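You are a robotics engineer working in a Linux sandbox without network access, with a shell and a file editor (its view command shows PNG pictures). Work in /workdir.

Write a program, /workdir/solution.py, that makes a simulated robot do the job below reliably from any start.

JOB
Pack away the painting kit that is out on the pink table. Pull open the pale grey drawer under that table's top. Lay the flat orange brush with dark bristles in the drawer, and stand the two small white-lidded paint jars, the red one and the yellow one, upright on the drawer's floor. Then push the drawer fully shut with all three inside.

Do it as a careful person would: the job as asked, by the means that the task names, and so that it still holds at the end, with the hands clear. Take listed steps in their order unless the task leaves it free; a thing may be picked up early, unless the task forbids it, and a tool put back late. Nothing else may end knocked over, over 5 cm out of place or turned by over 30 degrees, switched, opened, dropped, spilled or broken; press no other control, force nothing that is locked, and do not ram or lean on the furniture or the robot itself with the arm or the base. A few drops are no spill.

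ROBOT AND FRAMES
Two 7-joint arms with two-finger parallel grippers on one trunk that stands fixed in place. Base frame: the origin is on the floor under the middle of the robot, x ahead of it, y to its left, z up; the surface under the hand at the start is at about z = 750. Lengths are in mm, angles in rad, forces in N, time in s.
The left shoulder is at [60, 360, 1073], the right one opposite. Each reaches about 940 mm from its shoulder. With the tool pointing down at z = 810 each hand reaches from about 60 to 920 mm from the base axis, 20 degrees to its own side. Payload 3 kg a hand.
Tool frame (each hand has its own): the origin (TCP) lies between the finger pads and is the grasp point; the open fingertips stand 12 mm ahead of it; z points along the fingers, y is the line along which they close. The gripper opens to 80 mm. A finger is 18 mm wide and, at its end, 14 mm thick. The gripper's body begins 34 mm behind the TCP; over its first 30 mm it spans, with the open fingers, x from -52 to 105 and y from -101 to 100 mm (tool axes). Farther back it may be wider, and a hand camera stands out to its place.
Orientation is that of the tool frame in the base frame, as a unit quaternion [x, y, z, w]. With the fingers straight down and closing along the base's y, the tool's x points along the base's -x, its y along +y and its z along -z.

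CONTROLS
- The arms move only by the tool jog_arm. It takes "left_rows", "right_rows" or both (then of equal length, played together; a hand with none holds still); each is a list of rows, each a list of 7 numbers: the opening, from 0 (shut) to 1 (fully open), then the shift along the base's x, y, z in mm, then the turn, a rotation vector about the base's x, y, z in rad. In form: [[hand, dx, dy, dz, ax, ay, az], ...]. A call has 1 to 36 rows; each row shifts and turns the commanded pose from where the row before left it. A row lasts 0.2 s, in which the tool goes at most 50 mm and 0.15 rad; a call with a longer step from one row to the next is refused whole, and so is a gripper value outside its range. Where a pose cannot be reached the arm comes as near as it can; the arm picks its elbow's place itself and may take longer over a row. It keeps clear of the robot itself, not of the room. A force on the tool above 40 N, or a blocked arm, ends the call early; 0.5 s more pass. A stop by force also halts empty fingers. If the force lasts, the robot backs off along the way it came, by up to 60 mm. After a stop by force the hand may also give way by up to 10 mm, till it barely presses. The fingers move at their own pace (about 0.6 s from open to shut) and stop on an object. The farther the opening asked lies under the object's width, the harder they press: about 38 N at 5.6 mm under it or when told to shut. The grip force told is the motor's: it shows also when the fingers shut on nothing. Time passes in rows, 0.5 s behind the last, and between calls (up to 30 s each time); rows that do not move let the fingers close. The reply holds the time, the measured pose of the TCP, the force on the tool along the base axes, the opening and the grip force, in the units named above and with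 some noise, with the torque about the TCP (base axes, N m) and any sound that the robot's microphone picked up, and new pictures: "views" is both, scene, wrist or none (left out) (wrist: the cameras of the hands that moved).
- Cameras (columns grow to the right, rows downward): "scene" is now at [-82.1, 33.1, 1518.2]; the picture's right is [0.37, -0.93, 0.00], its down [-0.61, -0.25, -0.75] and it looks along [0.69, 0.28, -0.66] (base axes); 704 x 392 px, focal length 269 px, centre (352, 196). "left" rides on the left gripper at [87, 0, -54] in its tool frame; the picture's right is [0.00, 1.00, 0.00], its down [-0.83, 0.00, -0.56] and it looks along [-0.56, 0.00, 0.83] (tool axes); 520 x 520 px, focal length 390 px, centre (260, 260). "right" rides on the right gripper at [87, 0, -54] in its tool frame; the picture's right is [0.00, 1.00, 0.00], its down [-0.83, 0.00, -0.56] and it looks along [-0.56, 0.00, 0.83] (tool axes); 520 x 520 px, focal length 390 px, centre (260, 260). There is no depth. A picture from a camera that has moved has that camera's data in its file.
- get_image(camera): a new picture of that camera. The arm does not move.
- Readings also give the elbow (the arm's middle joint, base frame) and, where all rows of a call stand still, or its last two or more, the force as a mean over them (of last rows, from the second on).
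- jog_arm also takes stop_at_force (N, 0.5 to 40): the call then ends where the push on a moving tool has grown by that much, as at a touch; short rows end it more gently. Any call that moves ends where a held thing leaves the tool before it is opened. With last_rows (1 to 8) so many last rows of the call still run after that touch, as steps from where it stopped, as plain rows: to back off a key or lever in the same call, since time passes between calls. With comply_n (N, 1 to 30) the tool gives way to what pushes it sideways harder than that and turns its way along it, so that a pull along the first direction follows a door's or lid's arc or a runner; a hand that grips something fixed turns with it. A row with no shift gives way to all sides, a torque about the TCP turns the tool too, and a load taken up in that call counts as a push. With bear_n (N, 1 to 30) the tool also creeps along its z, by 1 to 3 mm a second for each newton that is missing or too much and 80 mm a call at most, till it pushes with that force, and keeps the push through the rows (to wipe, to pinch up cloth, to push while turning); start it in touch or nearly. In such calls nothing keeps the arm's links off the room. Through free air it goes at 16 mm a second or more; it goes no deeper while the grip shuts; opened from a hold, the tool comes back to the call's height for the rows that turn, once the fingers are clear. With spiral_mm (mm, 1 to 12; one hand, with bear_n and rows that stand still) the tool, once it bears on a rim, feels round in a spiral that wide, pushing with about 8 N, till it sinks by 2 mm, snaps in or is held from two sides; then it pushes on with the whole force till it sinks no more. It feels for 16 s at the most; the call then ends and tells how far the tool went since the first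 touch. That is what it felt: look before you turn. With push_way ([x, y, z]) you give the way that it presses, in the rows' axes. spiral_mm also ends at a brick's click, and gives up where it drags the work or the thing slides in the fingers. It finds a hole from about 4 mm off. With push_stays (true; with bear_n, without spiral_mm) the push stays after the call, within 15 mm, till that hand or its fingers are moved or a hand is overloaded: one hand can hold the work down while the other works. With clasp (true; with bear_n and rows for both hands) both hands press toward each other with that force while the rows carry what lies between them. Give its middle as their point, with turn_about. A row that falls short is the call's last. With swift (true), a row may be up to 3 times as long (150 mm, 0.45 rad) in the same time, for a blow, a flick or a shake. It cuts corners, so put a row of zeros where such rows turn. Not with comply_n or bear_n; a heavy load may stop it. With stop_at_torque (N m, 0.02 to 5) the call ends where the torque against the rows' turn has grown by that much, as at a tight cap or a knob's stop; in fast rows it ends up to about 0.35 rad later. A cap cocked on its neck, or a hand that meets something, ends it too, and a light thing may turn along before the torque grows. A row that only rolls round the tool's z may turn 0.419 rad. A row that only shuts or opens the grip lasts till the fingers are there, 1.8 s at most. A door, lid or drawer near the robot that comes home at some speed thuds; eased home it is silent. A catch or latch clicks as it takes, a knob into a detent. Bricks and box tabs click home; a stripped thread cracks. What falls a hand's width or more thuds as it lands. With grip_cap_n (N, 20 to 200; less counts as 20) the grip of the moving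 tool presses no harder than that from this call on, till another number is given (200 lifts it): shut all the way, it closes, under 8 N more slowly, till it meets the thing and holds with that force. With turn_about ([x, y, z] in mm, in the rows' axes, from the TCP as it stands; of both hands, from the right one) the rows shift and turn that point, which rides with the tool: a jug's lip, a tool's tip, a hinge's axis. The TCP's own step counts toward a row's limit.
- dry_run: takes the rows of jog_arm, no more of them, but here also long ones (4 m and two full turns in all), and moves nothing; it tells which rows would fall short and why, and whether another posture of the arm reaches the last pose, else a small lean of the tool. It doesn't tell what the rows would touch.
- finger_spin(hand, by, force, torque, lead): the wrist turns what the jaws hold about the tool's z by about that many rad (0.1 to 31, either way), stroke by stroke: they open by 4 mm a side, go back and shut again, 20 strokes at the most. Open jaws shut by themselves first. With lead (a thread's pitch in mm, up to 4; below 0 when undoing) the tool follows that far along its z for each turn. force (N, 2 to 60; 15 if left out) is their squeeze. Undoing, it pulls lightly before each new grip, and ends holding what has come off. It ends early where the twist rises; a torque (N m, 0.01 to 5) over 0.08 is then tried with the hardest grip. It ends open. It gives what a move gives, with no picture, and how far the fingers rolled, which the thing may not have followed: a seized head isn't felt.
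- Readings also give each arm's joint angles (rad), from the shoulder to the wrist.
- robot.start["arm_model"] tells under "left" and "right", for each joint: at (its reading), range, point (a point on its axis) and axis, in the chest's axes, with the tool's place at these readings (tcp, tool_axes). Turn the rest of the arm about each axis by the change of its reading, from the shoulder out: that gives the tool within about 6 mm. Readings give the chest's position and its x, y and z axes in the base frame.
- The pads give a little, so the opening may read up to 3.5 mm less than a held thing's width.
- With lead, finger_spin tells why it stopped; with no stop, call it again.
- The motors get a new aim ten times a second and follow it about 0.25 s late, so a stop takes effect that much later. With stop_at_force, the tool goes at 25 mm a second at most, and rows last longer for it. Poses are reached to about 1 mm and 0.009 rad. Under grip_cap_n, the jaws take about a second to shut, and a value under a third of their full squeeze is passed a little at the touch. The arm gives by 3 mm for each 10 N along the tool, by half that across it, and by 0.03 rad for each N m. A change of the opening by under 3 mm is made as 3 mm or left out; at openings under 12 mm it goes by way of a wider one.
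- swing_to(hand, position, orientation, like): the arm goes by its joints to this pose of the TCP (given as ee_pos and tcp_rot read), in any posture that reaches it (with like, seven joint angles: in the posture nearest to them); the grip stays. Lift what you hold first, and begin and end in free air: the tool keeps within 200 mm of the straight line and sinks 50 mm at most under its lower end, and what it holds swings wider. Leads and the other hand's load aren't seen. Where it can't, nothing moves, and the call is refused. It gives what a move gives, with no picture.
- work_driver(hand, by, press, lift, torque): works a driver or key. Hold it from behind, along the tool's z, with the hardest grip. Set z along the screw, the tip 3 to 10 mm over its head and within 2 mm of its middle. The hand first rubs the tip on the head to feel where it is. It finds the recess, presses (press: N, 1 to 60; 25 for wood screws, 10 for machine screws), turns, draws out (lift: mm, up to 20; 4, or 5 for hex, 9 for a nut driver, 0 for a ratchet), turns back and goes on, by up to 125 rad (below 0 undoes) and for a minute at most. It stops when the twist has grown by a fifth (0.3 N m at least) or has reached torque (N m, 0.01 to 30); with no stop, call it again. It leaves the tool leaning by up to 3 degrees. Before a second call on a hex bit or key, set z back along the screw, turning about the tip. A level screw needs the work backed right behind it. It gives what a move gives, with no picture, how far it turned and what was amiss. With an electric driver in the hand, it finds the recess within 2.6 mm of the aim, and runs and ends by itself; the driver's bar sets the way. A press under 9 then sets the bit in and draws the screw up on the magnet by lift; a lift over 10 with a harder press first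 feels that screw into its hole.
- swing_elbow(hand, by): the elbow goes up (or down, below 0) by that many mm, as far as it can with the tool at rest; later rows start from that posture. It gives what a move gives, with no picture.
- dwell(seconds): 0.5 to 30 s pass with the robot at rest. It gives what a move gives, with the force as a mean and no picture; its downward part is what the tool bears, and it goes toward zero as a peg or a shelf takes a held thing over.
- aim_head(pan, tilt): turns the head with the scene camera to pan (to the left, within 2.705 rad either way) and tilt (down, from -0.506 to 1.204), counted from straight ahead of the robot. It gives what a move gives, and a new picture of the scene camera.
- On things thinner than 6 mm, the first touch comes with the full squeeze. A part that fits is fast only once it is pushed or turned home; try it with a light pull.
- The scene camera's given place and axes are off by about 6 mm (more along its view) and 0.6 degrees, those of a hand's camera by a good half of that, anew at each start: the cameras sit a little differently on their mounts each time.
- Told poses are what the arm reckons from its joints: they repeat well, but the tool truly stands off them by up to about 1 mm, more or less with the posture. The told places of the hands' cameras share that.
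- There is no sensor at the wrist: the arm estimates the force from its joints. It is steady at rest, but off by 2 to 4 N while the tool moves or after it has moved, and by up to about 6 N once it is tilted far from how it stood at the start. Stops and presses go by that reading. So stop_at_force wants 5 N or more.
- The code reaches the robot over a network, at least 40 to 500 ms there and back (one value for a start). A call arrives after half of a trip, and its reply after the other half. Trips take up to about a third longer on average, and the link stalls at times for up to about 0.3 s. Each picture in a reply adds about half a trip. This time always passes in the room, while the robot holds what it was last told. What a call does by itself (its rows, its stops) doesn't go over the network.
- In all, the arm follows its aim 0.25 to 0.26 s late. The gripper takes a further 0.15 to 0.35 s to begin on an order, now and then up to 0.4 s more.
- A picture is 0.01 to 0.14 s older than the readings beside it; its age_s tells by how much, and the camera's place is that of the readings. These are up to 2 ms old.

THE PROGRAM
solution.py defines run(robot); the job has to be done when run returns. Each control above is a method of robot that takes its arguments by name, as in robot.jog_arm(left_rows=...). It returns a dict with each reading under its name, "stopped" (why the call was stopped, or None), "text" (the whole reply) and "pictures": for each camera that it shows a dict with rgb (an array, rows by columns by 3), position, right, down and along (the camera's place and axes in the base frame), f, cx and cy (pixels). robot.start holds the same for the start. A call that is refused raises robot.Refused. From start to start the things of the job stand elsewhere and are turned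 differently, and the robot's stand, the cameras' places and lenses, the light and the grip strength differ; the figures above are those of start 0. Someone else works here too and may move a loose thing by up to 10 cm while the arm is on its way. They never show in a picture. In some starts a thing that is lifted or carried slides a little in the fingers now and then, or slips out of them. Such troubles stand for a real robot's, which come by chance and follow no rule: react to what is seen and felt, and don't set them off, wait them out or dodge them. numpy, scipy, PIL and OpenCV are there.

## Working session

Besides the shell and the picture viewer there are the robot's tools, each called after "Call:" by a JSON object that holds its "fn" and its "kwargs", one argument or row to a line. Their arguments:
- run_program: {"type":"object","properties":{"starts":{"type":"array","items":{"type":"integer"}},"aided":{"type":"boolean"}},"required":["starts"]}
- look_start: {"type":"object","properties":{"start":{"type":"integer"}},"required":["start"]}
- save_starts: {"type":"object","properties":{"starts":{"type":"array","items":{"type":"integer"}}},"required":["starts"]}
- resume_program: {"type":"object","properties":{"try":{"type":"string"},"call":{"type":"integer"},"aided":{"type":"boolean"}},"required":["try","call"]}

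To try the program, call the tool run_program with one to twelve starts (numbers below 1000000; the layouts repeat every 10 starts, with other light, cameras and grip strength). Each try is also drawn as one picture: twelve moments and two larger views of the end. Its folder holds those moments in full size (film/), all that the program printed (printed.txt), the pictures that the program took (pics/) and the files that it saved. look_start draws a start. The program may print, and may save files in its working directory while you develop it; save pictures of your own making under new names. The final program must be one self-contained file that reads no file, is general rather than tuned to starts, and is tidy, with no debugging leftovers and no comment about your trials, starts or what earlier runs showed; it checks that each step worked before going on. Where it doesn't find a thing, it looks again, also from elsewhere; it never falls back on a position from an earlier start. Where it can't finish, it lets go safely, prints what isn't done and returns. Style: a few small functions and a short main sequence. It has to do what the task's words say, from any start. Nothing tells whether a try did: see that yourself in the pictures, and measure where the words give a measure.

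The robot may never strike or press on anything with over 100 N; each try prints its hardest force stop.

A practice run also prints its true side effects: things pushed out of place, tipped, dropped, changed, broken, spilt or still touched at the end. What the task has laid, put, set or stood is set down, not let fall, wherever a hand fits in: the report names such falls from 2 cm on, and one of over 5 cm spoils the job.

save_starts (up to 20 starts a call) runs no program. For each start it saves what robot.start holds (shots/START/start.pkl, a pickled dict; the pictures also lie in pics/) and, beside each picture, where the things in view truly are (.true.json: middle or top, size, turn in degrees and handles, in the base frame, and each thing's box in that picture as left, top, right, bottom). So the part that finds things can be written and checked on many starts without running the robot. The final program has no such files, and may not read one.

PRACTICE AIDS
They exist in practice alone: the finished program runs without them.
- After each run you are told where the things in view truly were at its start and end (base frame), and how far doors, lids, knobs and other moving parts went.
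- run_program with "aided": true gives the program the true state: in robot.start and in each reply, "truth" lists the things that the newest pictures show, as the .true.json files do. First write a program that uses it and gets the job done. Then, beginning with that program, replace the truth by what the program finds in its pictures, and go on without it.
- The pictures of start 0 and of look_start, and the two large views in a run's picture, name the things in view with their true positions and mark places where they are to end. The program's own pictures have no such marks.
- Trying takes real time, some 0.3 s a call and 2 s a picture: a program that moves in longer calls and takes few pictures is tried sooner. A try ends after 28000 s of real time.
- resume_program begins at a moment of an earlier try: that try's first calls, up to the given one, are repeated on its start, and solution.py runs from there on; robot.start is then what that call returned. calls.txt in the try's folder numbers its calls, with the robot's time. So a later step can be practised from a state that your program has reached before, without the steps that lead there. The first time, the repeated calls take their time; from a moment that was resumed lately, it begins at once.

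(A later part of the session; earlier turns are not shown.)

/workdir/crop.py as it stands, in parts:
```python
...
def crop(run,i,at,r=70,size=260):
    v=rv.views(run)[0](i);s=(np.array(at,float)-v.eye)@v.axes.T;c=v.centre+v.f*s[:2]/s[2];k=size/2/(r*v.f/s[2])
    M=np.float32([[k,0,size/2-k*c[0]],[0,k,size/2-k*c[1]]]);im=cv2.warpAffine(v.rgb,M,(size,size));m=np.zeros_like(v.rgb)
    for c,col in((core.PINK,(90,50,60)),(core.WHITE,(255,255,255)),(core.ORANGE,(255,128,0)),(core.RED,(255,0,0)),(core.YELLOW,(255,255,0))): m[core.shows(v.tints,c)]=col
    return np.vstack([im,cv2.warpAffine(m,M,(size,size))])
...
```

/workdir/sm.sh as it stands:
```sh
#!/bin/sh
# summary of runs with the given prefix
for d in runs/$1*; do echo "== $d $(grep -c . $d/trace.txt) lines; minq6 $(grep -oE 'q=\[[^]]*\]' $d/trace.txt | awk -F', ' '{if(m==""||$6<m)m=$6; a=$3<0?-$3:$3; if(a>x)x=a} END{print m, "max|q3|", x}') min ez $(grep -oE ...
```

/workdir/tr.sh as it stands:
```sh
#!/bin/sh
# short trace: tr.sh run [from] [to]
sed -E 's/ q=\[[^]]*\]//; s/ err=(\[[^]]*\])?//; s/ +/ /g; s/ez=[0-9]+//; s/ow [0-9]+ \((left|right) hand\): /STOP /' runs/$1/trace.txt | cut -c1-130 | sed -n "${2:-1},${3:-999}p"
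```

Call:
{"fn": "run_program", "kwargs": {
  "starts": [40,41,42,43,44,45,46,47,48,49]
}}

```text
start 40: the program ran to its end; ended at 286 s after 156 calls; force stops 0; side effects: none; picture: runs/023_start40/film.png
truly, at the start (base frame, mm): pink table drawer middle [777.0, 137.0, 675.0], slid to 0.0 (shut 0.0, open 210.0); orange flat brush middle [780.0, 10.0, 753.0], turned -63.0 degrees; red paint jar middle [880.0, -120.0, 768.0], turned -90.0 degrees; yellow paint jar middle [860.0, 30.0, 768.0], turned -90.0 degrees; candle tin middle [609.0, 388.0, 763.0], turned -90.0 degrees; tweezers leaf middle [655.0, 351.0, 755.0], turned to -0.0 degrees (shut 6.0, open 0.0); steel tweezers middle [668.0, 342.0, 754.0], turned 1.0 degrees; candle tin middle [622.0, 450.0, 763.0], turned -90.0 degrees; candle tin middle [687.0, 389.0, 763.0], turned -90.0 degrees; candle tin middle [689.0, 450.0, 763.0], turned -90.0 degrees; curled wax shaving middle [703.0, 317.0, 751.0], turned -67.0 degrees; curled wax shaving middle [709.0, 327.0, 751.0], turned -42.0 degrees; candle tin middle [605.0, 511.0, 763.0], turned -90.0 degrees; curled wax shaving middle [716.0, 317.0, 751.0], turned 55.0 degrees; curled wax shaving middle [728.0, 365.0, 751.0], turned 53.0 degrees; curled wax shaving middle [727.0, 329.0, 751.0], turned -2.0 degrees
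truly, at the end (base frame, mm): pink table drawer middle [777.0, 137.0, 675.0], slid to -0.0 (shut 0.0, open 210.0); orange flat brush middle [741.0, 127.0, 667.0], turned -45.0 degrees; red paint jar middle [681.0, 99.0, 682.0], turned -107.0 degrees; yellow paint jar middle [759.0, 171.0, 682.0], turned -70.0 degrees; candle tin middle [605.0, 511.0, 763.0], turned -90.0 degrees; candle tin middle [609.0, 572.0, 763.0], turned -90.0 degrees; candle tin middle [622.0, 450.0, 763.0], turned -90.0 degrees; candle tin middle [609.0, 388.0, 763.0], turned -90.0 degrees; candle tin middle [625.0, 638.0, 763.0], turned -90.0 degrees; candle tin middle [692.0, 511.0, 763.0], turned -90.0 degrees; candle tin middle [689.0, 450.0, 763.0], turned -90.0 degrees; candle tin middle [690.0, 572.0, 763.0], turned -90.0 degrees; tweezers leaf middle [655.0, 351.0, 755.0], turned to -0.0 degrees (shut 6.0, open 0.0); steel tweezers middle [668.0, 342.0, 754.0], turned 1.0 degrees; hot plate dial middle [625.0, 729.0, 778.0], turned to 0.0 degrees (shut 0.0, open 243.0); candle tin middle [687.0, 389.0, 763.0], turned -90.0 degrees
truly, parts that move: pink table drawer slides from 0 (shut) to 210 (open) mm: 0 at the start, 0 to 210 on the way, -0 at the end; tweezers leaf turns from 6 (shut) to 0 (open) degrees: -0 at the start, -0 to -0 on the way, -0 at the end; hot plate dial turns from 0 (shut) to 243 (open) degrees: 0 at the start, 0 to 0 on the way, 0 at the end; clear craft case lid turns from 0 (shut) to 170 (open) degrees: -0 at the start, -0 to -0 on the way, -0 at the end; bright pink case lid turns from 0 (shut) to 170 (open) degrees: 0 at the start, 0 to 0 on the way, 0 at the end; pale pink case lid turns from 0 (shut) to 170 (open) degrees: 0 at the start, 0 to 0 on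 the way, 0 at the end; upper organiser drawer slides from 0 (shut) to 62 (open) mm: 0 at the start, 0 to 0 on the way, 0 at the end; lower organiser drawer slides from 0 (shut) to 62 (open) mm: 0 at the start, 0 to 0 on the way, 0 at the end

start 41: the program ran to its end; ended at 274 s after 157 calls; force stops 0; side effects: none; picture: runs/023_start41/film.png
truly, at the start (base frame, mm): pink table drawer middle [727.0, 187.0, 675.0], slid to 0.0 (shut 0.0, open 210.0); orange flat brush middle [686.0, 143.0, 753.0], turned -126.0 degrees; red paint jar middle [830.0, -70.0, 768.0], turned -90.0 degrees; yellow paint jar middle [810.0, 80.0, 768.0], turned -90.0 degrees; candle tin middle [559.0, 438.0, 763.0], turned -90.0 degrees; steel tweezers middle [618.0, 392.0, 754.0], turned 1.0 degrees; tweezers leaf middle [605.0, 401.0, 755.0], turned to -0.0 degrees (shut 6.0, open 0.0); candle tin middle [637.0, 439.0, 763.0], turned -90.0 degrees; candle tin middle [572.0, 500.0, 763.0], turned -90.0 degrees; curled wax shaving middle [653.0, 367.0, 751.0], turned -67.0 degrees; curled wax shaving middle [659.0, 377.0, 751.0], turned -42.0 degrees; curled wax shaving middle [666.0, 367.0, 751.0], turned 55.0 degrees; curled wax shaving middle [677.0, 379.0, 751.0], turned -2.0 degrees; curled wax shaving middle [679.0, 368.0, 751.0], turned 81.0 degrees; curled wax shaving middle [678.0, 415.0, 751.0], turned 53.0 degrees; candle tin middle [639.0, 500.0, 763.0], turned -90.0 degrees
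truly, at the end (base frame, mm): pink table drawer middle [727.0, 187.0, 675.0], slid to -0.0 (shut 0.0, open 210.0); orange flat brush middle [688.0, 179.0, 667.0], turned -45.0 degrees; red paint jar middle [631.0, 161.0, 682.0], turned -109.0 degrees; yellow paint jar middle [708.0, 221.0, 682.0], turned -69.0 degrees; candle tin middle [555.0, 561.0, 763.0], turned -90.0 degrees; candle tin middle [559.0, 438.0, 763.0], turned -90.0 degrees; candle tin middle [572.0, 500.0, 763.0], turned -90.0 degrees; candle tin middle [559.0, 622.0, 763.0], turned -90.0 degrees; tweezers leaf middle [605.0, 401.0, 755.0], turned to -0.0 degrees (shut 6.0, open 0.0); steel tweezers middle [618.0, 392.0, 754.0], turned 1.0 degrees; candle tin middle [639.0, 500.0, 763.0], turned -90.0 degrees; candle tin middle [637.0, 439.0, 763.0], turned -90.0 degrees; candle tin middle [642.0, 561.0, 763.0], turned -90.0 degrees; candle tin middle [575.0, 688.0, 763.0], turned -90.0 degrees; candle tin middle [640.0, 622.0, 763.0], turned -90.0 degrees; curled wax shaving middle [659.0, 377.0, 751.0], turned -42.0 degrees
truly, parts that move: pink table drawer slides from 0 (shut) to 210 (open) mm: 0 at the start, 0 to 210 on the way, -0 at the end; tweezers leaf turns from 6 (shut) to 0 (open) degrees: -0 at the start, -0 to -0 on the way, -0 at the end; clear craft case lid turns from 0 (shut) to 170 (open) degrees: -0 at the start, -0 to -0 on the way, -0 at the end; upper organiser drawer slides from 0 (shut) to 62 (open) mm: 0 at the start, 0 to 0 on the way, 0 at the end; lower organiser drawer slides from 0 (shut) to 62 (open) mm: 0 at the start, 0 to 0 on the way, 0 at the end; bright pink case lid turns from 0 (shut) to 170 (open) degrees: 0 at the start, 0 to 0 on the way, 0 at the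 end; pale pink case lid turns from 0 (shut) to 170 (open) degrees: 0 at the start, 0 to 0 on the way, 0 at the end
Setback: the orange brush is no longer where it was

start 42: the program ran to its end; ended at 187 s after 114 calls; force stops 1, the hardest at 40 N; side effects: none; picture: runs/023_start42/film.png
truly, at the start (base frame, mm): pink table drawer middle [682.0, -346.0, 675.0], slid to 0.0 (shut 0.0, open 210.0); orange flat brush middle [439.0, -494.0, 753.0], turned -165.0 degrees; red paint jar middle [573.0, -601.0, 768.0], turned -135.0 degrees; yellow paint jar middle [665.0, -481.0, 768.0], turned -135.0 degrees; red paint jar lid middle [573.0, -601.0, 784.0], turned -135.0 degrees; yellow paint jar lid middle [665.0, -481.0, 784.0], turned -135.0 degrees; boxed eraser middle [460.0, -686.0, 762.0], turned -135.0 degrees; candle tin middle [740.0, -50.0, 763.0], turned -135.0 degrees; steel tweezers middle [750.0, -124.0, 754.0], turned -44.0 degrees; tweezers leaf middle [746.0, -109.0, 755.0], turned to -0.0 degrees (shut 6.0, open 0.0); candle tin middle [793.0, -15.0, 763.0], turned -135.0 degrees; candle tin middle [796.0, -105.0, 763.0], turned -135.0 degrees; curled wax shaving middle [768.0, -164.0, 751.0], turned -87.0 degrees
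truly, at the end (base frame, mm): pink table drawer middle [682.0, -346.0, 675.0], slid to -0.0 (shut 0.0, open 210.0); boxed eraser middle [460.0, -686.0, 762.0], turned -135.0 degrees; toy frog middle [640.0, -777.0, 814.0], turned -149.0 degrees; toy mouse middle [680.0, -745.0, 803.0], turned -149.0 degrees; toy duck middle [706.0, -723.0, 792.0], turned -143.0 degrees; pink bauble middle [767.0, -583.0, 785.0], turned -135.0 degrees
truly, parts that move: pink table drawer slides from 0 (shut) to 210 (open) mm: 0 at the start, 0 to 210 on the way, -0 at the end; tweezers leaf turns from 6 (shut) to 0 (open) degrees: -0 at the start, -0 to -0 on the way, -0 at the end; bright pink case lid turns from 0 (shut) to 170 (open) degrees: 0 at the start, 0 to 0 on the way, 0 at the end; clear craft case lid turns from 0 (shut) to 170 (open) degrees: -0 at the start, -0 to -0 on the way, -0 at the end; pale pink case lid turns from 0 (shut) to 170 (open) degrees: 0 at the start, 0 to 0 on the way, 0 at the end; lower organiser drawer slides from 0 (shut) to 62 (open) mm: 0 at the start, 0 to 0 on the way, 0 at the end
Setback: the orange brush is no longer where it was

start 43: the program ran to its end; ended at 269 s after 137 calls; force stops 0; side effects: none; picture: runs/023_start43/film.png
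truly, at the start (base frame, mm): pink table drawer middle [727.0, 237.0, 675.0], slid to 0.0 (shut 0.0, open 210.0); orange flat brush middle [616.0, 7.0, 753.0], turned -117.0 degrees; red paint jar middle [830.0, -20.0, 768.0], turned -90.0 degrees; yellow paint jar middle [810.0, 130.0, 768.0], turned -90.0 degrees; candle tin middle [559.0, 488.0, 763.0], turned -90.0 degrees; steel tweezers middle [618.0, 442.0, 754.0], turned 1.0 degrees; tweezers leaf middle [605.0, 450.0, 755.0], turned to -0.0 degrees (shut 6.0, open 0.0); curled wax shaving middle [659.0, 426.0, 751.0], turned -42.0 degrees; candle tin middle [637.0, 489.0, 763.0], turned -90.0 degrees; candle tin middle [572.0, 550.0, 763.0], turned -90.0 degrees; curled wax shaving middle [677.0, 429.0, 751.0], turned -2.0 degrees; curled wax shaving middle [678.0, 465.0, 751.0], turned 53.0 degrees; candle tin middle [639.0, 550.0, 763.0], turned -90.0 degrees; curled wax shaving middle [715.0, 436.0, 751.0], turned 45.0 degrees; red paint jar lid middle [830.0, -20.0, 784.0], turned -90.0 degrees; curled wax shaving middle [710.0, 461.0, 751.0], turned 33.0 degrees
truly, at the end (base frame, mm): pink table drawer middle [727.0, 237.0, 675.0], slid to -0.0 (shut 0.0, open 210.0); orange flat brush middle [675.0, 231.0, 667.0], turned -135.0 degrees; red paint jar middle [629.0, 272.0, 682.0], turned -116.0 degrees; yellow paint jar middle [709.0, 200.0, 682.0], turned -72.0 degrees; candle tin middle [559.0, 488.0, 763.0], turned -90.0 degrees; candle tin middle [572.0, 550.0, 763.0], turned -90.0 degrees; candle tin middle [555.0, 611.0, 763.0], turned -90.0 degrees; tweezers leaf middle [605.0, 450.0, 755.0], turned to -0.0 degrees (shut 6.0, open 0.0); steel tweezers middle [618.0, 442.0, 754.0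], turned 1.0 degrees; candle tin middle [559.0, 672.0, 763.0], turned -90.0 degrees; candle tin middle [637.0, 489.0, 763.0], turned -90.0 degrees; candle tin middle [639.0, 550.0, 763.0], turned -90.0 degrees; candle tin middle [643.0, 611.0, 763.0], turned -90.0 degrees; curled wax shaving middle [659.0, 426.0, 751.0], turned -42.0 degrees; candle tin middle [575.0, 738.0, 763.0], turned -90.0 degrees; candle tin middle [640.0, 672.0, 763.0], turned -90.0 degrees
truly, parts that move: pink table drawer slides from 0 (shut) to 210 (open) mm: 0 at the start, 0 to 210 on the way, -0 at the end; tweezers leaf turns from 6 (shut) to 0 (open) degrees: -0 at the start, -0 to -0 on the way, -0 at the end; clear craft case lid turns from 0 (shut) to 170 (open) degrees: -0 at the start, -0 to -0 on the way, -0 at the end; bright pink case lid turns from 0 (shut) to 170 (open) degrees: 0 at the start, 0 to 0 on the way, 0 at the end; pale pink case lid turns from 0 (shut) to 170 (open) degrees: 0 at the start, 0 to 0 on the way, 0 at the end
Setback: the orange brush is no longer where it was

start 44: the program ran to its end; ended at 262 s after 157 calls; force stops 0; side effects: none; picture: runs/023_start44/film.png
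truly, at the start (base frame, mm): pink table drawer middle [727.0, 187.0, 675.0], slid to 0.0 (shut 0.0, open 210.0); orange flat brush middle [649.0, -229.0, 753.0], turned -42.0 degrees; red paint jar middle [830.0, -70.0, 768.0], turned -90.0 degrees; yellow paint jar middle [810.0, 80.0, 768.0], turned -90.0 degrees; steel tweezers middle [618.0, 392.0, 754.0], turned 1.0 degrees; candle tin middle [559.0, 438.0, 763.0], turned -90.0 degrees; tweezers leaf middle [605.0, 400.0, 755.0], turned to -0.0 degrees (shut 6.0, open 0.0); red paint jar lid middle [830.0, -70.0, 784.0], turned -90.0 degrees; curled wax shaving middle [653.0, 367.0, 751.0], turned -67.0 degrees; boxed eraser middle [810.0, -210.0, 762.0], turned -90.0 degrees; curled wax shaving middle [659.0, 376.0, 751.0], turned -42.0 degrees; curled wax shaving middle [666.0, 367.0, 751.0], turned 55.0 degrees; candle tin middle [637.0, 439.0, 763.0], turned -90.0 degrees; curled wax shaving middle [677.0, 379.0, 751.0], turned -2.0 degrees; curled wax shaving middle [688.0, 368.0, 751.0], turned 105.0 degrees; candle tin middle [572.0, 500.0, 763.0], turned -90.0 degrees
truly, at the end (base frame, mm): pink table drawer middle [727.0, 187.0, 675.0], slid to -0.0 (shut 0.0, open 210.0); orange flat brush middle [690.0, 192.0, 667.0], turned 45.0 degrees; red paint jar middle [631.0, 222.0, 682.0], turned -114.0 degrees; yellow paint jar middle [708.0, 148.0, 682.0], turned -67.0 degrees; candle tin middle [555.0, 561.0, 763.0], turned -90.0 degrees; candle tin middle [559.0, 438.0, 763.0], turned -90.0 degrees; candle tin middle [572.0, 500.0, 763.0], turned -90.0 degrees; candle tin middle [559.0, 622.0, 763.0], turned -90.0 degrees; tweezers leaf middle [605.0, 400.0, 755.0], turned to -0.0 degrees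 (shut 6.0, open 0.0); steel tweezers middle [618.0, 392.0, 754.0], turned 1.0 degrees; candle tin middle [639.0, 500.0, 763.0], turned -90.0 degrees; candle tin middle [637.0, 439.0, 763.0], turned -90.0 degrees; candle tin middle [643.0, 561.0, 763.0], turned -90.0 degrees; candle tin middle [575.0, 688.0, 763.0], turned -90.0 degrees; candle tin middle [640.0, 622.0, 763.0], turned -90.0 degrees; curled wax shaving middle [653.0, 367.0, 751.0], turned -67.0 degrees
truly, parts that move: pink table drawer slides from 0 (shut) to 210 (open) mm: 0 at the start, 0 to 210 on the way, -0 at the end; tweezers leaf turns from 6 (shut) to 0 (open) degrees: -0 at the start, -0 to -0 on the way, -0 at the end; clear craft case lid turns from 0 (shut) to 170 (open) degrees: -0 at the start, -0 to -0 on the way, -0 at the end; bright pink case lid turns from 0 (shut) to 170 (open) degrees: 0 at the start, 0 to 0 on the way, 0 at the end; pale pink case lid turns from 0 (shut) to 170 (open) degrees: 0 at the start, 0 to 0 on the way, 0 at the end
Setback: the orange brush is no longer where it was

start 45: the program ran to its end; ended at 269 s after 147 calls; force stops 0; side effects: none; picture: runs/023_start45/film.png
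truly, at the start (base frame, mm): pink table drawer middle [727.0, 187.0, 675.0], slid to 0.0 (shut 0.0, open 210.0); orange flat brush middle [681.0, -179.0, 753.0], turned 77.0 degrees; red paint jar middle [830.0, -70.0, 768.0], turned -90.0 degrees; yellow paint jar middle [810.0, 80.0, 768.0], turned -90.0 degrees; steel tweezers middle [618.0, 392.0, 754.0], turned 1.0 degrees; tweezers leaf middle [605.0, 400.0, 755.0], turned to -0.0 degrees (shut 6.0, open 0.0); curled wax shaving middle [653.0, 367.0, 751.0], turned -67.0 degrees; curled wax shaving middle [666.0, 367.0, 751.0], turned 55.0 degrees; curled wax shaving middle [659.0, 376.0, 751.0], turned -42.0 degrees; candle tin middle [559.0, 438.0, 763.0], turned -90.0 degrees; curled wax shaving middle [679.0, 368.0, 751.0], turned 81.0 degrees; curled wax shaving middle [677.0, 379.0, 751.0], turned -2.0 degrees; curled wax shaving middle [688.0, 368.0, 751.0], turned 105.0 degrees; candle tin middle [637.0, 439.0, 763.0], turned -90.0 degrees; curled wax shaving middle [705.0, 367.0, 751.0], turned 0.0 degrees; curled wax shaving middle [678.0, 415.0, 751.0], turned 53.0 degrees
truly, at the end (base frame, mm): pink table drawer middle [727.0, 187.0, 675.0], slid to -0.0 (shut 0.0, open 210.0); orange flat brush middle [687.0, 191.0, 667.0], turned 45.0 degrees; red paint jar middle [631.0, 222.0, 682.0], turned -116.0 degrees; yellow paint jar middle [706.0, 149.0, 682.0], turned -69.0 degrees; candle tin middle [555.0, 561.0, 763.0], turned -90.0 degrees; candle tin middle [559.0, 438.0, 763.0], turned -90.0 degrees; candle tin middle [572.0, 500.0, 763.0], turned -90.0 degrees; candle tin middle [559.0, 622.0, 763.0], turned -90.0 degrees; tweezers leaf middle [605.0, 400.0, 755.0], turned to -0.0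 degrees (shut 6.0, open 0.0); steel tweezers middle [618.0, 392.0, 754.0], turned 1.0 degrees; candle tin middle [639.0, 500.0, 763.0], turned -90.0 degrees; candle tin middle [637.0, 439.0, 763.0], turned -90.0 degrees; candle tin middle [643.0, 561.0, 763.0], turned -90.0 degrees; candle tin middle [575.0, 688.0, 763.0], turned -90.0 degrees; candle tin middle [640.0, 622.0, 763.0], turned -90.0 degrees; curled wax shaving middle [653.0, 367.0, 751.0], turned -67.0 degrees
truly, parts that move: pink table drawer slides from 0 (shut) to 210 (open) mm: 0 at the start, 0 to 210 on the way, -0 at the end; tweezers leaf turns from 6 (shut) to 0 (open) degrees: -0 at the start, -0 to -0 on the way, -0 at the end; clear craft case lid turns from 0 (shut) to 170 (open) degrees: -0 at the start, -0 to -0 on the way, -0 at the end; bright pink case lid turns from 0 (shut) to 170 (open) degrees: 0 at the start, 0 to 0 on the way, 0 at the end; pale pink case lid turns from 0 (shut) to 170 (open) degrees: 0 at the start, 0 to 0 on the way, 0 at the end; upper organiser drawer slides from 0 (shut) to 62 (open) mm: 0 at the start, 0 to 0 on the way, 0 at the end; lower organiser drawer slides from 0 (shut) to 62 (open) mm: 0 at the start, 0 to 0 on the way, 0 at the end

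start 46: the program ran to its end; ended at 188 s after 104 calls; force stops 0; side effects: none; picture: runs/023_start46/film.png
truly, at the start (base frame, mm): pink table drawer middle [646.0, -382.0, 675.0], slid to 0.0 (shut 0.0, open 210.0); orange flat brush middle [699.0, -484.0, 753.0], turned 123.0 degrees; red paint jar middle [537.0, -636.0, 768.0], turned -135.0 degrees; yellow paint jar middle [629.0, -516.0, 768.0], turned -135.0 degrees; candle tin middle [705.0, -86.0, 763.0], turned -135.0 degrees; red paint jar lid middle [537.0, -636.0, 784.0], turned -135.0 degrees; candle tin middle [758.0, -51.0, 763.0], turned -135.0 degrees; boxed eraser middle [424.0, -721.0, 762.0], turned -135.0 degrees; steel tweezers middle [714.0, -160.0, 754.0], turned -44.0 degrees; tweezers leaf middle [711.0, -144.0, 755.0], turned to -0.0 degrees (shut 6.0, open 0.0); candle tin middle [789.0, 4.0, 763.0], turned -135.0 degrees; candle tin middle [761.0, -140.0, 763.0], turned -135.0 degrees; yellow paint jar lid middle [629.0, -516.0, 784.0], turned -135.0 degrees; candle tin middle [805.0, -98.0, 763.0], turned -135.0 degrees; curled wax shaving middle [721.0, -202.0, 751.0], turned -112.0 degrees; curled wax shaving middle [732.0, -200.0, 751.0], turned -87.0 degrees
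truly, at the end (base frame, mm): pink table drawer middle [646.0, -382.0, 675.0], slid to -0.0 (shut 0.0, open 210.0); boxed eraser middle [424.0, -721.0, 762.0], turned -135.0 degrees; toy frog middle [605.0, -812.0, 814.0], turned -149.0 degrees; toy crab middle [689.0, -723.0, 797.0], turned -143.0 degrees; toy mouse middle [645.0, -781.0, 803.0], turned -149.0 degrees; toy duck middle [670.0, -758.0, 792.0], turned -143.0 degrees
truly, parts that move: pink table drawer slides from 0 (shut) to 210 (open) mm: 0 at the start, 0 to 210 on the way, -0 at the end; tweezers leaf turns from 6 (shut) to 0 (open) degrees: -0 at the start, -0 to -0 on the way, -0 at the end; clear craft case lid turns from 0 (shut) to 170 (open) degrees: -0 at the start, -0 to -0 on the way, -0 at the end; pale pink case lid turns from 0 (shut) to 170 (open) degrees: 0 at the start, 0 to 0 on the way, 0 at the end; bright pink case lid turns from 0 (shut) to 170 (open) degrees: 0 at the start, 0 to 0 on the way, 0 at the end; upper organiser drawer slides from 0 (shut) to 62 (open) mm: 0 at the start, 0 to 0 on the way, 0 at the end; lower organiser drawer slides from 0 (shut) to 62 (open) mm: 0 at the start, 0 to 0 on the way, 0 at the end

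start 47: the program ran to its end; ended at 243 s after 145 calls; force stops 0; side effects: none; picture: runs/023_start47/film.png
truly, at the start (base frame, mm): pink table drawer middle [727.0, 137.0, 675.0], slid to 0.0 (shut 0.0, open 210.0); orange flat brush middle [698.0, -50.0, 753.0], turned -27.0 degrees; red paint jar middle [830.0, -120.0, 768.0], turned -90.0 degrees; yellow paint jar middle [810.0, 30.0, 768.0], turned -90.0 degrees; boxed eraser middle [810.0, -260.0, 762.0], turned -90.0 degrees; red paint jar lid middle [830.0, -120.0, 784.0], turned -90.0 degrees; candle tin middle [559.0, 388.0, 763.0], turned -90.0 degrees; steel tweezers middle [618.0, 342.0, 754.0], turned 1.0 degrees; tweezers leaf middle [605.0, 350.0, 755.0], turned to -0.0 degrees (shut 6.0, open 0.0); yellow paint jar lid middle [810.0, 30.0, 784.0], turned -90.0 degrees; curled wax shaving middle [653.0, 317.0, 751.0], turned -67.0 degrees; candle tin middle [637.0, 389.0, 763.0], turned -90.0 degrees; curled wax shaving middle [659.0, 326.0, 751.0], turned -42.0 degrees; candle tin middle [572.0, 450.0, 763.0], turned -90.0 degrees; curled wax shaving middle [677.0, 329.0, 751.0], turned -2.0 degrees; curled wax shaving middle [678.0, 365.0, 751.0], turned 53.0 degrees
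truly, at the end (base frame, mm): pink table drawer middle [727.0, 137.0, 675.0], slid to -0.0 (shut 0.0, open 210.0); orange flat brush middle [691.0, 147.0, 667.0], turned 45.0 degrees; red paint jar middle [629.0, 173.0, 682.0], turned -111.0 degrees; yellow paint jar middle [708.0, 101.0, 682.0], turned -69.0 degrees; candle tin middle [555.0, 511.0, 763.0], turned -90.0 degrees; candle tin middle [559.0, 572.0, 763.0], turned -90.0 degrees; candle tin middle [572.0, 450.0, 763.0], turned -90.0 degrees; candle tin middle [559.0, 388.0, 763.0], turned -90.0 degrees; candle tin middle [575.0, 638.0, 763.0], turned -90.0 degrees; candle tin middle [643.0, 511.0, 763.0], turned -90.0 degrees; candle tin middle [639.0, 450.0, 763.0], turned -90.0 degrees; candle tin middle [640.0, 572.0, 763.0], turned -90.0 degrees; tweezers leaf middle [605.0, 350.0, 755.0], turned to -0.0 degrees (shut 6.0, open 0.0); candle tin middle [637.0, 389.0, 763.0], turned -90.0 degrees; steel tweezers middle [618.0, 342.0, 754.0], turned 1.0 degrees; hot plate dial middle [575.0, 729.0, 778.0], turned to 0.0 degrees (shut 0.0, open 243.0)
truly, parts that move: pink table drawer slides from 0 (shut) to 210 (open) mm: 0 at the start, 0 to 210 on the way, -0 at the end; tweezers leaf turns from 6 (shut) to 0 (open) degrees: -0 at the start, -0 to -0 on the way, -0 at the end; hot plate dial turns from 0 (shut) to 243 (open) degrees: 0 at the start, 0 to 0 on the way, 0 at the end; clear craft case lid turns from 0 (shut) to 170 (open) degrees: -0 at the start, -0 to -0 on the way, -0 at the end; bright pink case lid turns from 0 (shut) to 170 (open) degrees: 0 at the start, 0 to 0 on the way, 0 at the end; pale pink case lid turns from 0 (shut) to 170 (open) degrees: 0 at the start, 0 to 0 on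 the way, 0 at the end; upper organiser drawer slides from 0 (shut) to 62 (open) mm: 0 at the start, 0 to 0 on the way, 0 at the end; lower organiser drawer slides from 0 (shut) to 62 (open) mm: 0 at the start, 0 to 0 on the way, 0 at the end

start 48: the program ran to its end; ended at 264 s after 145 calls; force stops 0; side effects: none; picture: runs/023_start48/film.png
truly, at the start (base frame, mm): pink table drawer middle [777.0, 137.0, 675.0], slid to 0.0 (shut 0.0, open 210.0); orange flat brush middle [763.0, -32.0, 753.0], turned 85.0 degrees; red paint jar middle [880.0, -120.0, 768.0], turned -90.0 degrees; yellow paint jar middle [860.0, 30.0, 768.0], turned -90.0 degrees; steel tweezers middle [668.0, 342.0, 754.0], turned 1.0 degrees; tweezers leaf middle [655.0, 350.0, 755.0], turned to -0.0 degrees (shut 6.0, open 0.0); candle tin middle [609.0, 388.0, 763.0], turned -90.0 degrees; curled wax shaving middle [703.0, 317.0, 751.0], turned -67.0 degrees; curled wax shaving middle [709.0, 326.0, 751.0], turned -42.0 degrees; candle tin middle [687.0, 389.0, 763.0], turned -90.0 degrees; curled wax shaving middle [716.0, 317.0, 751.0], turned 55.0 degrees; curled wax shaving middle [729.0, 318.0, 751.0], turned 81.0 degrees; curled wax shaving middle [727.0, 329.0, 751.0], turned -2.0 degrees; curled wax shaving middle [738.0, 318.0, 751.0], turned 105.0 degrees; candle tin middle [622.0, 450.0, 763.0], turned -90.0 degrees; curled wax shaving middle [728.0, 365.0, 751.0], turned 53.0 degrees
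truly, at the end (base frame, mm): pink table drawer middle [777.0, 137.0, 675.0], slid to -0.0 (shut 0.0, open 210.0); orange flat brush middle [739.0, 142.0, 667.0], turned 45.0 degrees; red paint jar middle [681.0, 172.0, 682.0], turned -109.0 degrees; yellow paint jar middle [758.0, 99.0, 682.0], turned -97.0 degrees; candle tin middle [605.0, 511.0, 763.0], turned -90.0 degrees; candle tin middle [609.0, 572.0, 763.0], turned -90.0 degrees; candle tin middle [622.0, 450.0, 763.0], turned -90.0 degrees; candle tin middle [609.0, 388.0, 763.0], turned -90.0 degrees; candle tin middle [625.0, 638.0, 763.0], turned -90.0 degrees; candle tin middle [693.0, 511.0, 763.0], turned -90.0 degrees; candle tin middle [689.0, 450.0, 763.0], turned -90.0 degrees; candle tin middle [690.0, 572.0, 763.0], turned -90.0 degrees; tweezers leaf middle [655.0, 350.0, 755.0], turned to -0.0 degrees (shut 6.0, open 0.0); steel tweezers middle [668.0, 342.0, 754.0], turned 1.0 degrees; hot plate dial middle [625.0, 729.0, 778.0], turned to 0.0 degrees (shut 0.0, open 243.0); candle tin middle [687.0, 389.0, 763.0], turned -90.0 degrees
truly, parts that move: pink table drawer slides from 0 (shut) to 210 (open) mm: 0 at the start, 0 to 210 on the way, -0 at the end; tweezers leaf turns from 6 (shut) to 0 (open) degrees: -0 at the start, -0 to -0 on the way, -0 at the end; hot plate dial turns from 0 (shut) to 243 (open) degrees: 0 at the start, 0 to 0 on the way, 0 at the end; clear craft case lid turns from 0 (shut) to 170 (open) degrees: -0 at the start, -0 to -0 on the way, -0 at the end; bright pink case lid turns from 0 (shut) to 170 (open) degrees: 0 at the start, 0 to 0 on the way, 0 at the end; upper organiser drawer slides from 0 (shut) to 62 (open) mm: 0 at the start, 0 to 0 on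 the way, 0 at the end; pale pink case lid turns from 0 (shut) to 170 (open) degrees: 0 at the start, 0 to 0 on the way, 0 at the end; lower organiser drawer slides from 0 (shut) to 62 (open) mm: 0 at the start, 0 to 0 on the way, 0 at the end

start 49: the program ran to its end; ended at 239 s after 122 calls; force stops 0; side effects: none; picture: runs/023_start49/film.png
truly, at the start (base frame, mm): pink table drawer middle [727.0, 87.0, 675.0], slid to 0.0 (shut 0.0, open 210.0); orange flat brush middle [637.0, 72.0, 753.0], turned 146.0 degrees; red paint jar middle [830.0, -170.0, 768.0], turned -90.0 degrees; yellow paint jar middle [810.0, -20.0, 768.0], turned -90.0 degrees; steel tweezers middle [618.0, 292.0, 754.0], turned 1.0 degrees; tweezers leaf middle [605.0, 300.0, 755.0], turned to -0.0 degrees (shut 6.0, open 0.0); candle tin middle [559.0, 338.0, 763.0], turned -90.0 degrees; curled wax shaving middle [653.0, 267.0, 751.0], turned -67.0 degrees; curled wax shaving middle [659.0, 276.0, 751.0], turned -42.0 degrees; curled wax shaving middle [666.0, 267.0, 751.0], turned 55.0 degrees; candle tin middle [637.0, 339.0, 763.0], turned -90.0 degrees; curled wax shaving middle [679.0, 268.0, 751.0], turned 81.0 degrees; curled wax shaving middle [677.0, 279.0, 751.0], turned -2.0 degrees; curled wax shaving middle [688.0, 268.0, 751.0], turned 105.0 degrees; curled wax shaving middle [678.0, 315.0, 751.0], turned 53.0 degrees; curled wax shaving middle [705.0, 267.0, 751.0], turned 0.0 degrees
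truly, at the end (base frame, mm): pink table drawer middle [727.0, 87.0, 675.0], slid to -0.0 (shut 0.0, open 210.0); orange flat brush middle [688.0, 93.0, 667.0], turned 46.0 degrees; yellow paint jar middle [708.0, 50.0, 682.0], turned -115.0 degrees; candle tin middle [555.0, 461.0, 763.0], turned -90.0 degrees; candle tin middle [559.0, 522.0, 763.0], turned -90.0 degrees; candle tin middle [575.0, 588.0, 763.0], turned -90.0 degrees; candle tin middle [572.0, 400.0, 763.0], turned -90.0 degrees; candle tin middle [559.0, 338.0, 763.0], turned -90.0 degrees; hot plate dial middle [575.0, 679.0, 778.0], turned to 0.0 degrees (shut 0.0, open 243.0); candle tin middle [640.0, 522.0, 763.0], turned -90.0 degrees; candle tin middle [643.0, 461.0, 763.0], turned -90.0 degrees; candle tin middle [637.0, 583.0, 763.0], turned -90.0 degrees; candle tin middle [639.0, 400.0, 763.0], turned -90.0 degrees; steel melting pot middle [619.0, 729.0, 850.0], turned -97.0 degrees; candle tin middle [637.0, 339.0, 763.0], turned -90.0 degrees; tweezers leaf middle [605.0, 300.0, 755.0], turned to -0.0 degrees (shut 6.0, open 0.0)
truly, parts that move: pink table drawer slides from 0 (shut) to 210 (open) mm: 0 at the start, 0 to 210 on the way, -0 at the end; tweezers leaf turns from 6 (shut) to 0 (open) degrees: -0 at the start, -0 to -0 on the way, -0 at the end; hot plate dial turns from 0 (shut) to 243 (open) degrees: 0 at the start, 0 to 0 on the way, 0 at the end; clear craft case lid turns from 0 (shut) to 170 (open) degrees: -0 at the start, -0 to -0 on the way, -0 at the end; bright pink case lid turns from 0 (shut) to 170 (open) degrees: 0 at the start, 0 to 0 on the way, 0 at the end; pale pink case lid turns from 0 (shut) to 170 (open) degrees: 0 at the start, 0 to 0 on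 the way, 0 at the end; upper organiser drawer slides from 0 (shut) to 62 (open) mm: 0 at the start, 0 to 0 on the way, 0 at the end; lower organiser drawer slides from 0 (shut) to 62 (open) mm: 0 at the start, 0 to 0 on the way, 0 at the end
```

```bash
cd /workdir && ./sm.sh 023
```

```text
== runs/023_start40 263 lines; minq6 -0.03 max|q3| 0.73 min ez 999
68: >drag_nearer (L P([ 155.7 -117.4 0. ] -1.09))
120: >set_aside (R red P([ 263.7 -256.4 0. ] None))
186: >set_aside (L yel P([ 240.9 -104.5 0. ] None))
{ora:P([-96.1 -3.1 -87. ] -0.78) red:P([-150.5 -36. -87. ] None) yel:P([-72. 36. -87.] None)}) None
1.59 77.04 209.74 208.74 1.42 
== runs/023_start41 273 lines; minq6 0.07 max|q3| 0.81 min ez 991
78: !track the orange brush is no longer where it was
79: !pick_up the orange brush is no longer where it was
80: !stow the orange brush is no longer where it was
81:!pack the orange brush is no longer where it was
130: >set_aside (R red P([ 259.6 -256.5 0. ] None))
196: >set_aside (L yel P([ 238.9 -105.2 0. ] None))
{ora:P([-99. 0.1 -87. ] -0.8) red:P([-150. -23.5 -87. ] None) yel:P([-72.5 36. -87. ] None)}) None
1.37 75.15 208.88 208.89 1.35 
== runs/023_start42 202 lines; minq6 -0.03 max|q3| 1.12 min ez 1024
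73: !track the orange brush is no longer where it was
74: !pick_up the orange brush is no longer where it was
75: !stow the orange brush is no longer where it was
76:!pack the orange brush is no longer where it was
{ora:P([-100.7 -1.3 -87. ] -2.36) red:P([-153.5 37. -87. ] None) yel:P([-75.5 -35.5 -87. ] None)}) None
1.56 75.85 210.00 210.16 1.58 
== runs/023_start43 239 lines; minq6 0.09 max|q3| 0.85 min ez 955
73: !track the orange brush is no longer where it was
74: !pick_up the orange brush is no longer where it was
75: !stow the orange brush is no longer where it was
76:!pack the orange brush is no longer where it was
123: >set_aside (R red P([ 253.3 -256.3 0. ] None))
{ora:P([-103.7 -2.3 -87. ] -2.35) red:P([-155.5 34. -87. ] None) yel:P([-74. -37.5 -87. ] None)}) None
1.69 74.80 210.00 192.54 1.65 
== runs/023_start44 272 lines; minq6 0.13 max|q3| 0.8 min ez 994
76: !track the orange brush is no longer where it was
77: !pick_up the orange brush is no longer where it was
78: !stow the orange brush is no longer where it was
79:!pack the orange brush is no longer where it was
126: >set_aside (R red P([ 256.4 -254. 0. ] None))
195: >set_aside (L yel P([ 237.8 -104.9 0. ] None))
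{ora:P([-98. 3. -87.] 0.78) red:P([-151. 38.5 -87. ] None) yel:P([-73.5 -35. -87. ] None)}) None
1.67 74.98 210.45 207.76 1.67 
== runs/023_start45 247 lines; minq6 0.14 max|q3| 0.8 min ez 993
101: >set_aside (R red P([ 254. -252.4 0. ] None))
170: >set_aside (L yel P([ 234.6 -103.9 0. ] None))
{ora:P([-99.1 0.1 -87. ] 0.78) red:P([-150. 36.5 -87. ] None) yel:P([-74. -36. -87.] None)}) None
1.51 77.80 209.75 209.71 1.56 
== runs/023_start46 177 lines; minq6 -0.17 max|q3| 1.19 min ez 1059
{ora:P([-99.7 -0.4 -87. ] -2.36) red:P([-151. 37. -87.] None) yel:P([-73.5 -35. -87. ] None)}) None
1.47 78.54 209.75 209.77 1.80 
== runs/023_start47 244 lines; minq6 0.07 max|q3| 0.84 min ez 1024
98: >set_aside (R red P([ 252.7 -255.4 0. ] None))
167: >set_aside (L yel P([ 233.6 -107.5 0. ] None))
{ora:P([-94.9 4.9 -87. ] 0.78) red:P([-151.5 37.5 -87. ] None) yel:P([-72. -35.5 -87. ] None)}) None
1.51 76.21 210.00 209.69 1.32 
== runs/023_start48 244 lines; minq6 0.02 max|q3| 0.74 min ez 999
98: >set_aside (R red P([ 255.8 -252.6 0. ] None))
167: >set_aside (L yel P([ 235.2 -104.5 0. ] None))
{ora:P([-99.8 0.8 -87. ] 0.78) red:P([-152.5 37.5 -87. ] None) yel:P([-74.5 -36.5 -87. ] None)}) None
1.65 75.50 209.36 209.69 1.62 
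== runs/023_start49 207 lines; minq6 -0.04 max|q3| 0.88 min ez 1047
132: >set_aside (R yel P([ 233.9 -106. 0. ] None))
{ora:P([-100.5 1.6 -87. ] 0.8) red:P([-153.5 37. -87. ] None) yel:P([-74. -35. -87.] None)}) None
1.53 73.64 209.63 209.71 1.17 
```

```bash
cd /workdir && grep -n -B3 -A2 'passed its limit' runs/023_start42/trace.txt | sed -E 's/ q=\[[^]]*\]//; s/ +/ /g' | cut -c1-170; echo; grep -n 'take_stock' runs/023_start41/trace.txt | sed -E 's/ +/ /g' | cut -c1-140;  n=$(grep -n '>stow (R red' runs/023_start41/trace.txt | cut -d: -f1); ./tr.sh 023_start41 $((n+8)) $((n+24)) | grep 't=\|track'; echo; n=$(grep -n '>stow (. yel' runs/023_start43/trace.txt | cut -d: -f1); ./tr.sh 023_start43 $((n+14)) 999 | grep -v 'pic\|frame' | cut -c1-110
```

```text
97- =see (. ora) P([ 154.5 -290.2 0. ] -1.83)
98- =track (. ora P([ 154.5 -290.6 0. ] -1.83)) P([ 154.5 -290.2 0. ] -1.83)
99- t=79.1 r at=[ 154.6 -290.9 21.6] err=[ 0.1 -0.7 -0.4] F=[1.8, 0.2, -0.2] w=46.1 ez=1332 
100: t=80.8 r at=[ 154.7 -289.5 12.7] err=[0.3 0.1 8.7] F=[0.8, 0.5, 0.4] w=46.1 ez=1326 ow 6 (right hand): the force on the tool passed its limit at 40 
101- t=81.7 r at=[ 154.6 -289.6 14.2] err=[-0.1 -0.1 0. ] F=[1.0, 0.3, -1.0] w=46.1 ez=1327 
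102- t=82.9 r at=[ 154.6 -289.5 14.2] err= F=[0.9, 0.1, -1.2] w=18.7 ez=1327 

120:=take_stock (. {ora:P([-99.5 0.5 -87. ] -0.8)}) None
186:=take_stock (. {ora:P([-99.8 0.3 -87. ] -0.79) red:P([-150.5 -24. -87. ] None)}) None
253:=take_stock (. {ora:P([-99. 0.1 -87. ] -0.8) red:P([-150. -23.5 -87. ] None) yel:P([-72.5 36. -87. ] None)}) None
 =track (. red P([ 144.9 -253.1 0. ] None)) P([ 145.4 -253.6 0. ] None)
 t=158.0 r at=[ 144.5 -254.3 21.5] F=[0.0, 0.4, 0.1] w=62.3  
 t=159.6 r at=[ 144.5 -254.2 21.6] F=[0.0, 0.4, 0.2] w=29.5  
 t=160.8 r at=[ 144.5 -254.9 65.6] F=[0.9, 0.1, -1.1] w=29.5  
 t=163.8 r at=[ 35.8 -59.7 66.7] F=[1.0, 0.2, -0.8] w=29.5  
 t=166.3 r at=[-152. -35.7 65.3] F=[0.5, 0.5, 0.1] w=29.2  
 t=171.3 r at=[-152.2 -35.7 -45.1] F=[0.0, 0.2, -0.5] w=28.8  
 t=174.5 r at=[-151.4 -35.1 -62.5] F=[-1.4, 0.1, 1.0] w=28.8  STOP the force on the tool changed by as much as 
 t=175.7 r at=[-152.7 -36.1 -62.5] F=[-0.2, 0.4, 0.7] w=47.5  
 t=177.2 r at=[-152.5 -36.6 99.8] F=[-0.1, -0.2, -0.3] w=47.9  
 t=178.3 r SWING at=[-140.2 0.3 130.1] w=47.9  

 t=220.1 l at=[35. 59.4 65.5] F=[1.9, -2.5, -4.0] w=32.8  
 >set_down (L yel [-74. -36. -87.])
 t=222.5 l at=[-73.5 -35.4 66.2] F=[2.1, 0.1, -1.2] w=32.8  
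 t=227.8 l at=[-74.5 -36.2 -43.8] F=[0.7, -1.1, -1.9] w=32.8  
 t=231.3 l at=[-73.6 -36.2 -64. ] F=[1.3, -0.2, -1.3] w=32.8  STOP the force on the tool changed by as much as
 t=232.5 l at=[-74.7 -36.5 -64.2] F=[1.1, -0.1, -2.2] w=51.8  
 t=234.3 l at=[-75.1 -36.5 100.5] F=[0.5, -0.4, -3.3] w=51.8  
 =stow P([-74. -36. -87.] None)
=pack P([-74. -36. -87.] None)
 t=236.4 l SWING at=[-139.2 -1. 130.1] w=51.8  
 =see_lid (. red ~[-154. 36.5 -87. ]) P([-155.5 34. -87. ] None)
 =see_lid (. yel ~[-74. -36. -87.]) P([-74. -37.5 -87. ] None)
=take_stock (. {ora:P([-103.7 -2.3 -87. ] -2.35) red:P([-155.5 34. -87. ] None) yel:P([-74. -37.5 -87. ] None)
>shut_drawer (.)
 t=239.6 l at=[-173.5 264. 280. ] F=[1.1, -0.7, -2.7] w=51.8  
 t=243.0 r SWING at=[-210.8 -0. 90.3] w=49.0  
 =see_handle (. -210 0) [-194.5 20.2 -35. ]
 =drawer_out (R 210 150 80 0) 192.54
 t=246.0 r at=[-229.6 0.1 29.7] F=[-1.4, 1.3, 1.9] w=0.0  
 t=247.8 r at=[-229.7 -0.3 -40.7] F=[-0.1, 1.6, 1.8] w=0.0  
 t=252.6 r at=[-34.7 -0. -41.5] F=[-6.4, 2.2, 0.0] w=0.0  
 t=256.6 r at=[-10.1 -0.1 -41.1] F=[-2.3, -1.0, -0.4] w=0.0  STOP the force on the tool changed by as much as 
 t=257.7 r at=[-40.5 -0.1 -38.9] F=[-0.2, -0.7, 1.4] w=0.0  
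 t=259.3 r at=[-40.1 -0.4 99.3] F=[-1.6, 0.7, 0.6] w=0.0  
 t=261.1 r at=[-40.5 0.4 99.3] F=[-0.8, 1.4, 2.2] w=0.0  
 t=262.5 r SWING at=[ 0.4 -0.7 89.3] w=0.0  
 =see_handle (. 0 0) [ -3.6 3.7 -35. ]
 =drawer_out (R 0 80 150) 1.65
t=268.4 r at=[-173.2 -736.7 280.4] F=[0.0, 0.0, 1.4] w=0.0  
```

```bash
cd /workdir && cat > lastlook.py <<'EOF'
"""Montage of the last look into the drawer of each run: lastlook.py PREFIX"""
import sys, glob, re
from PIL import Image, ImageDraw
ims = []
for d in sorted(glob.glob(f'runs/{sys.argv[1]}*'), key=lambda d: int(d.split('start')[1])):
    pics = sorted(glob.glob(d + '/pics/*.png'))
    im = Image.open(pics[-3]).convert('RGB').crop((100, 60, 420, 400)).resize((240, 255))
    ImageDraw.Draw(im).text((3, 3), d.split('_')[-1], fill=(255, 255, 0)); ims.append(im)
W = 5 if len(ims) <= 10 else 6
m = Image.new('RGB', (240 * W, 255 * -(-len(ims) // W)))
for i, im in enumerate(ims): m.paste(im, (240 * (i % W), 255 * (i // W)))
m.save('v/m.png')
EOF
python3 lastlook.py 023
```

```text
(no output)
```

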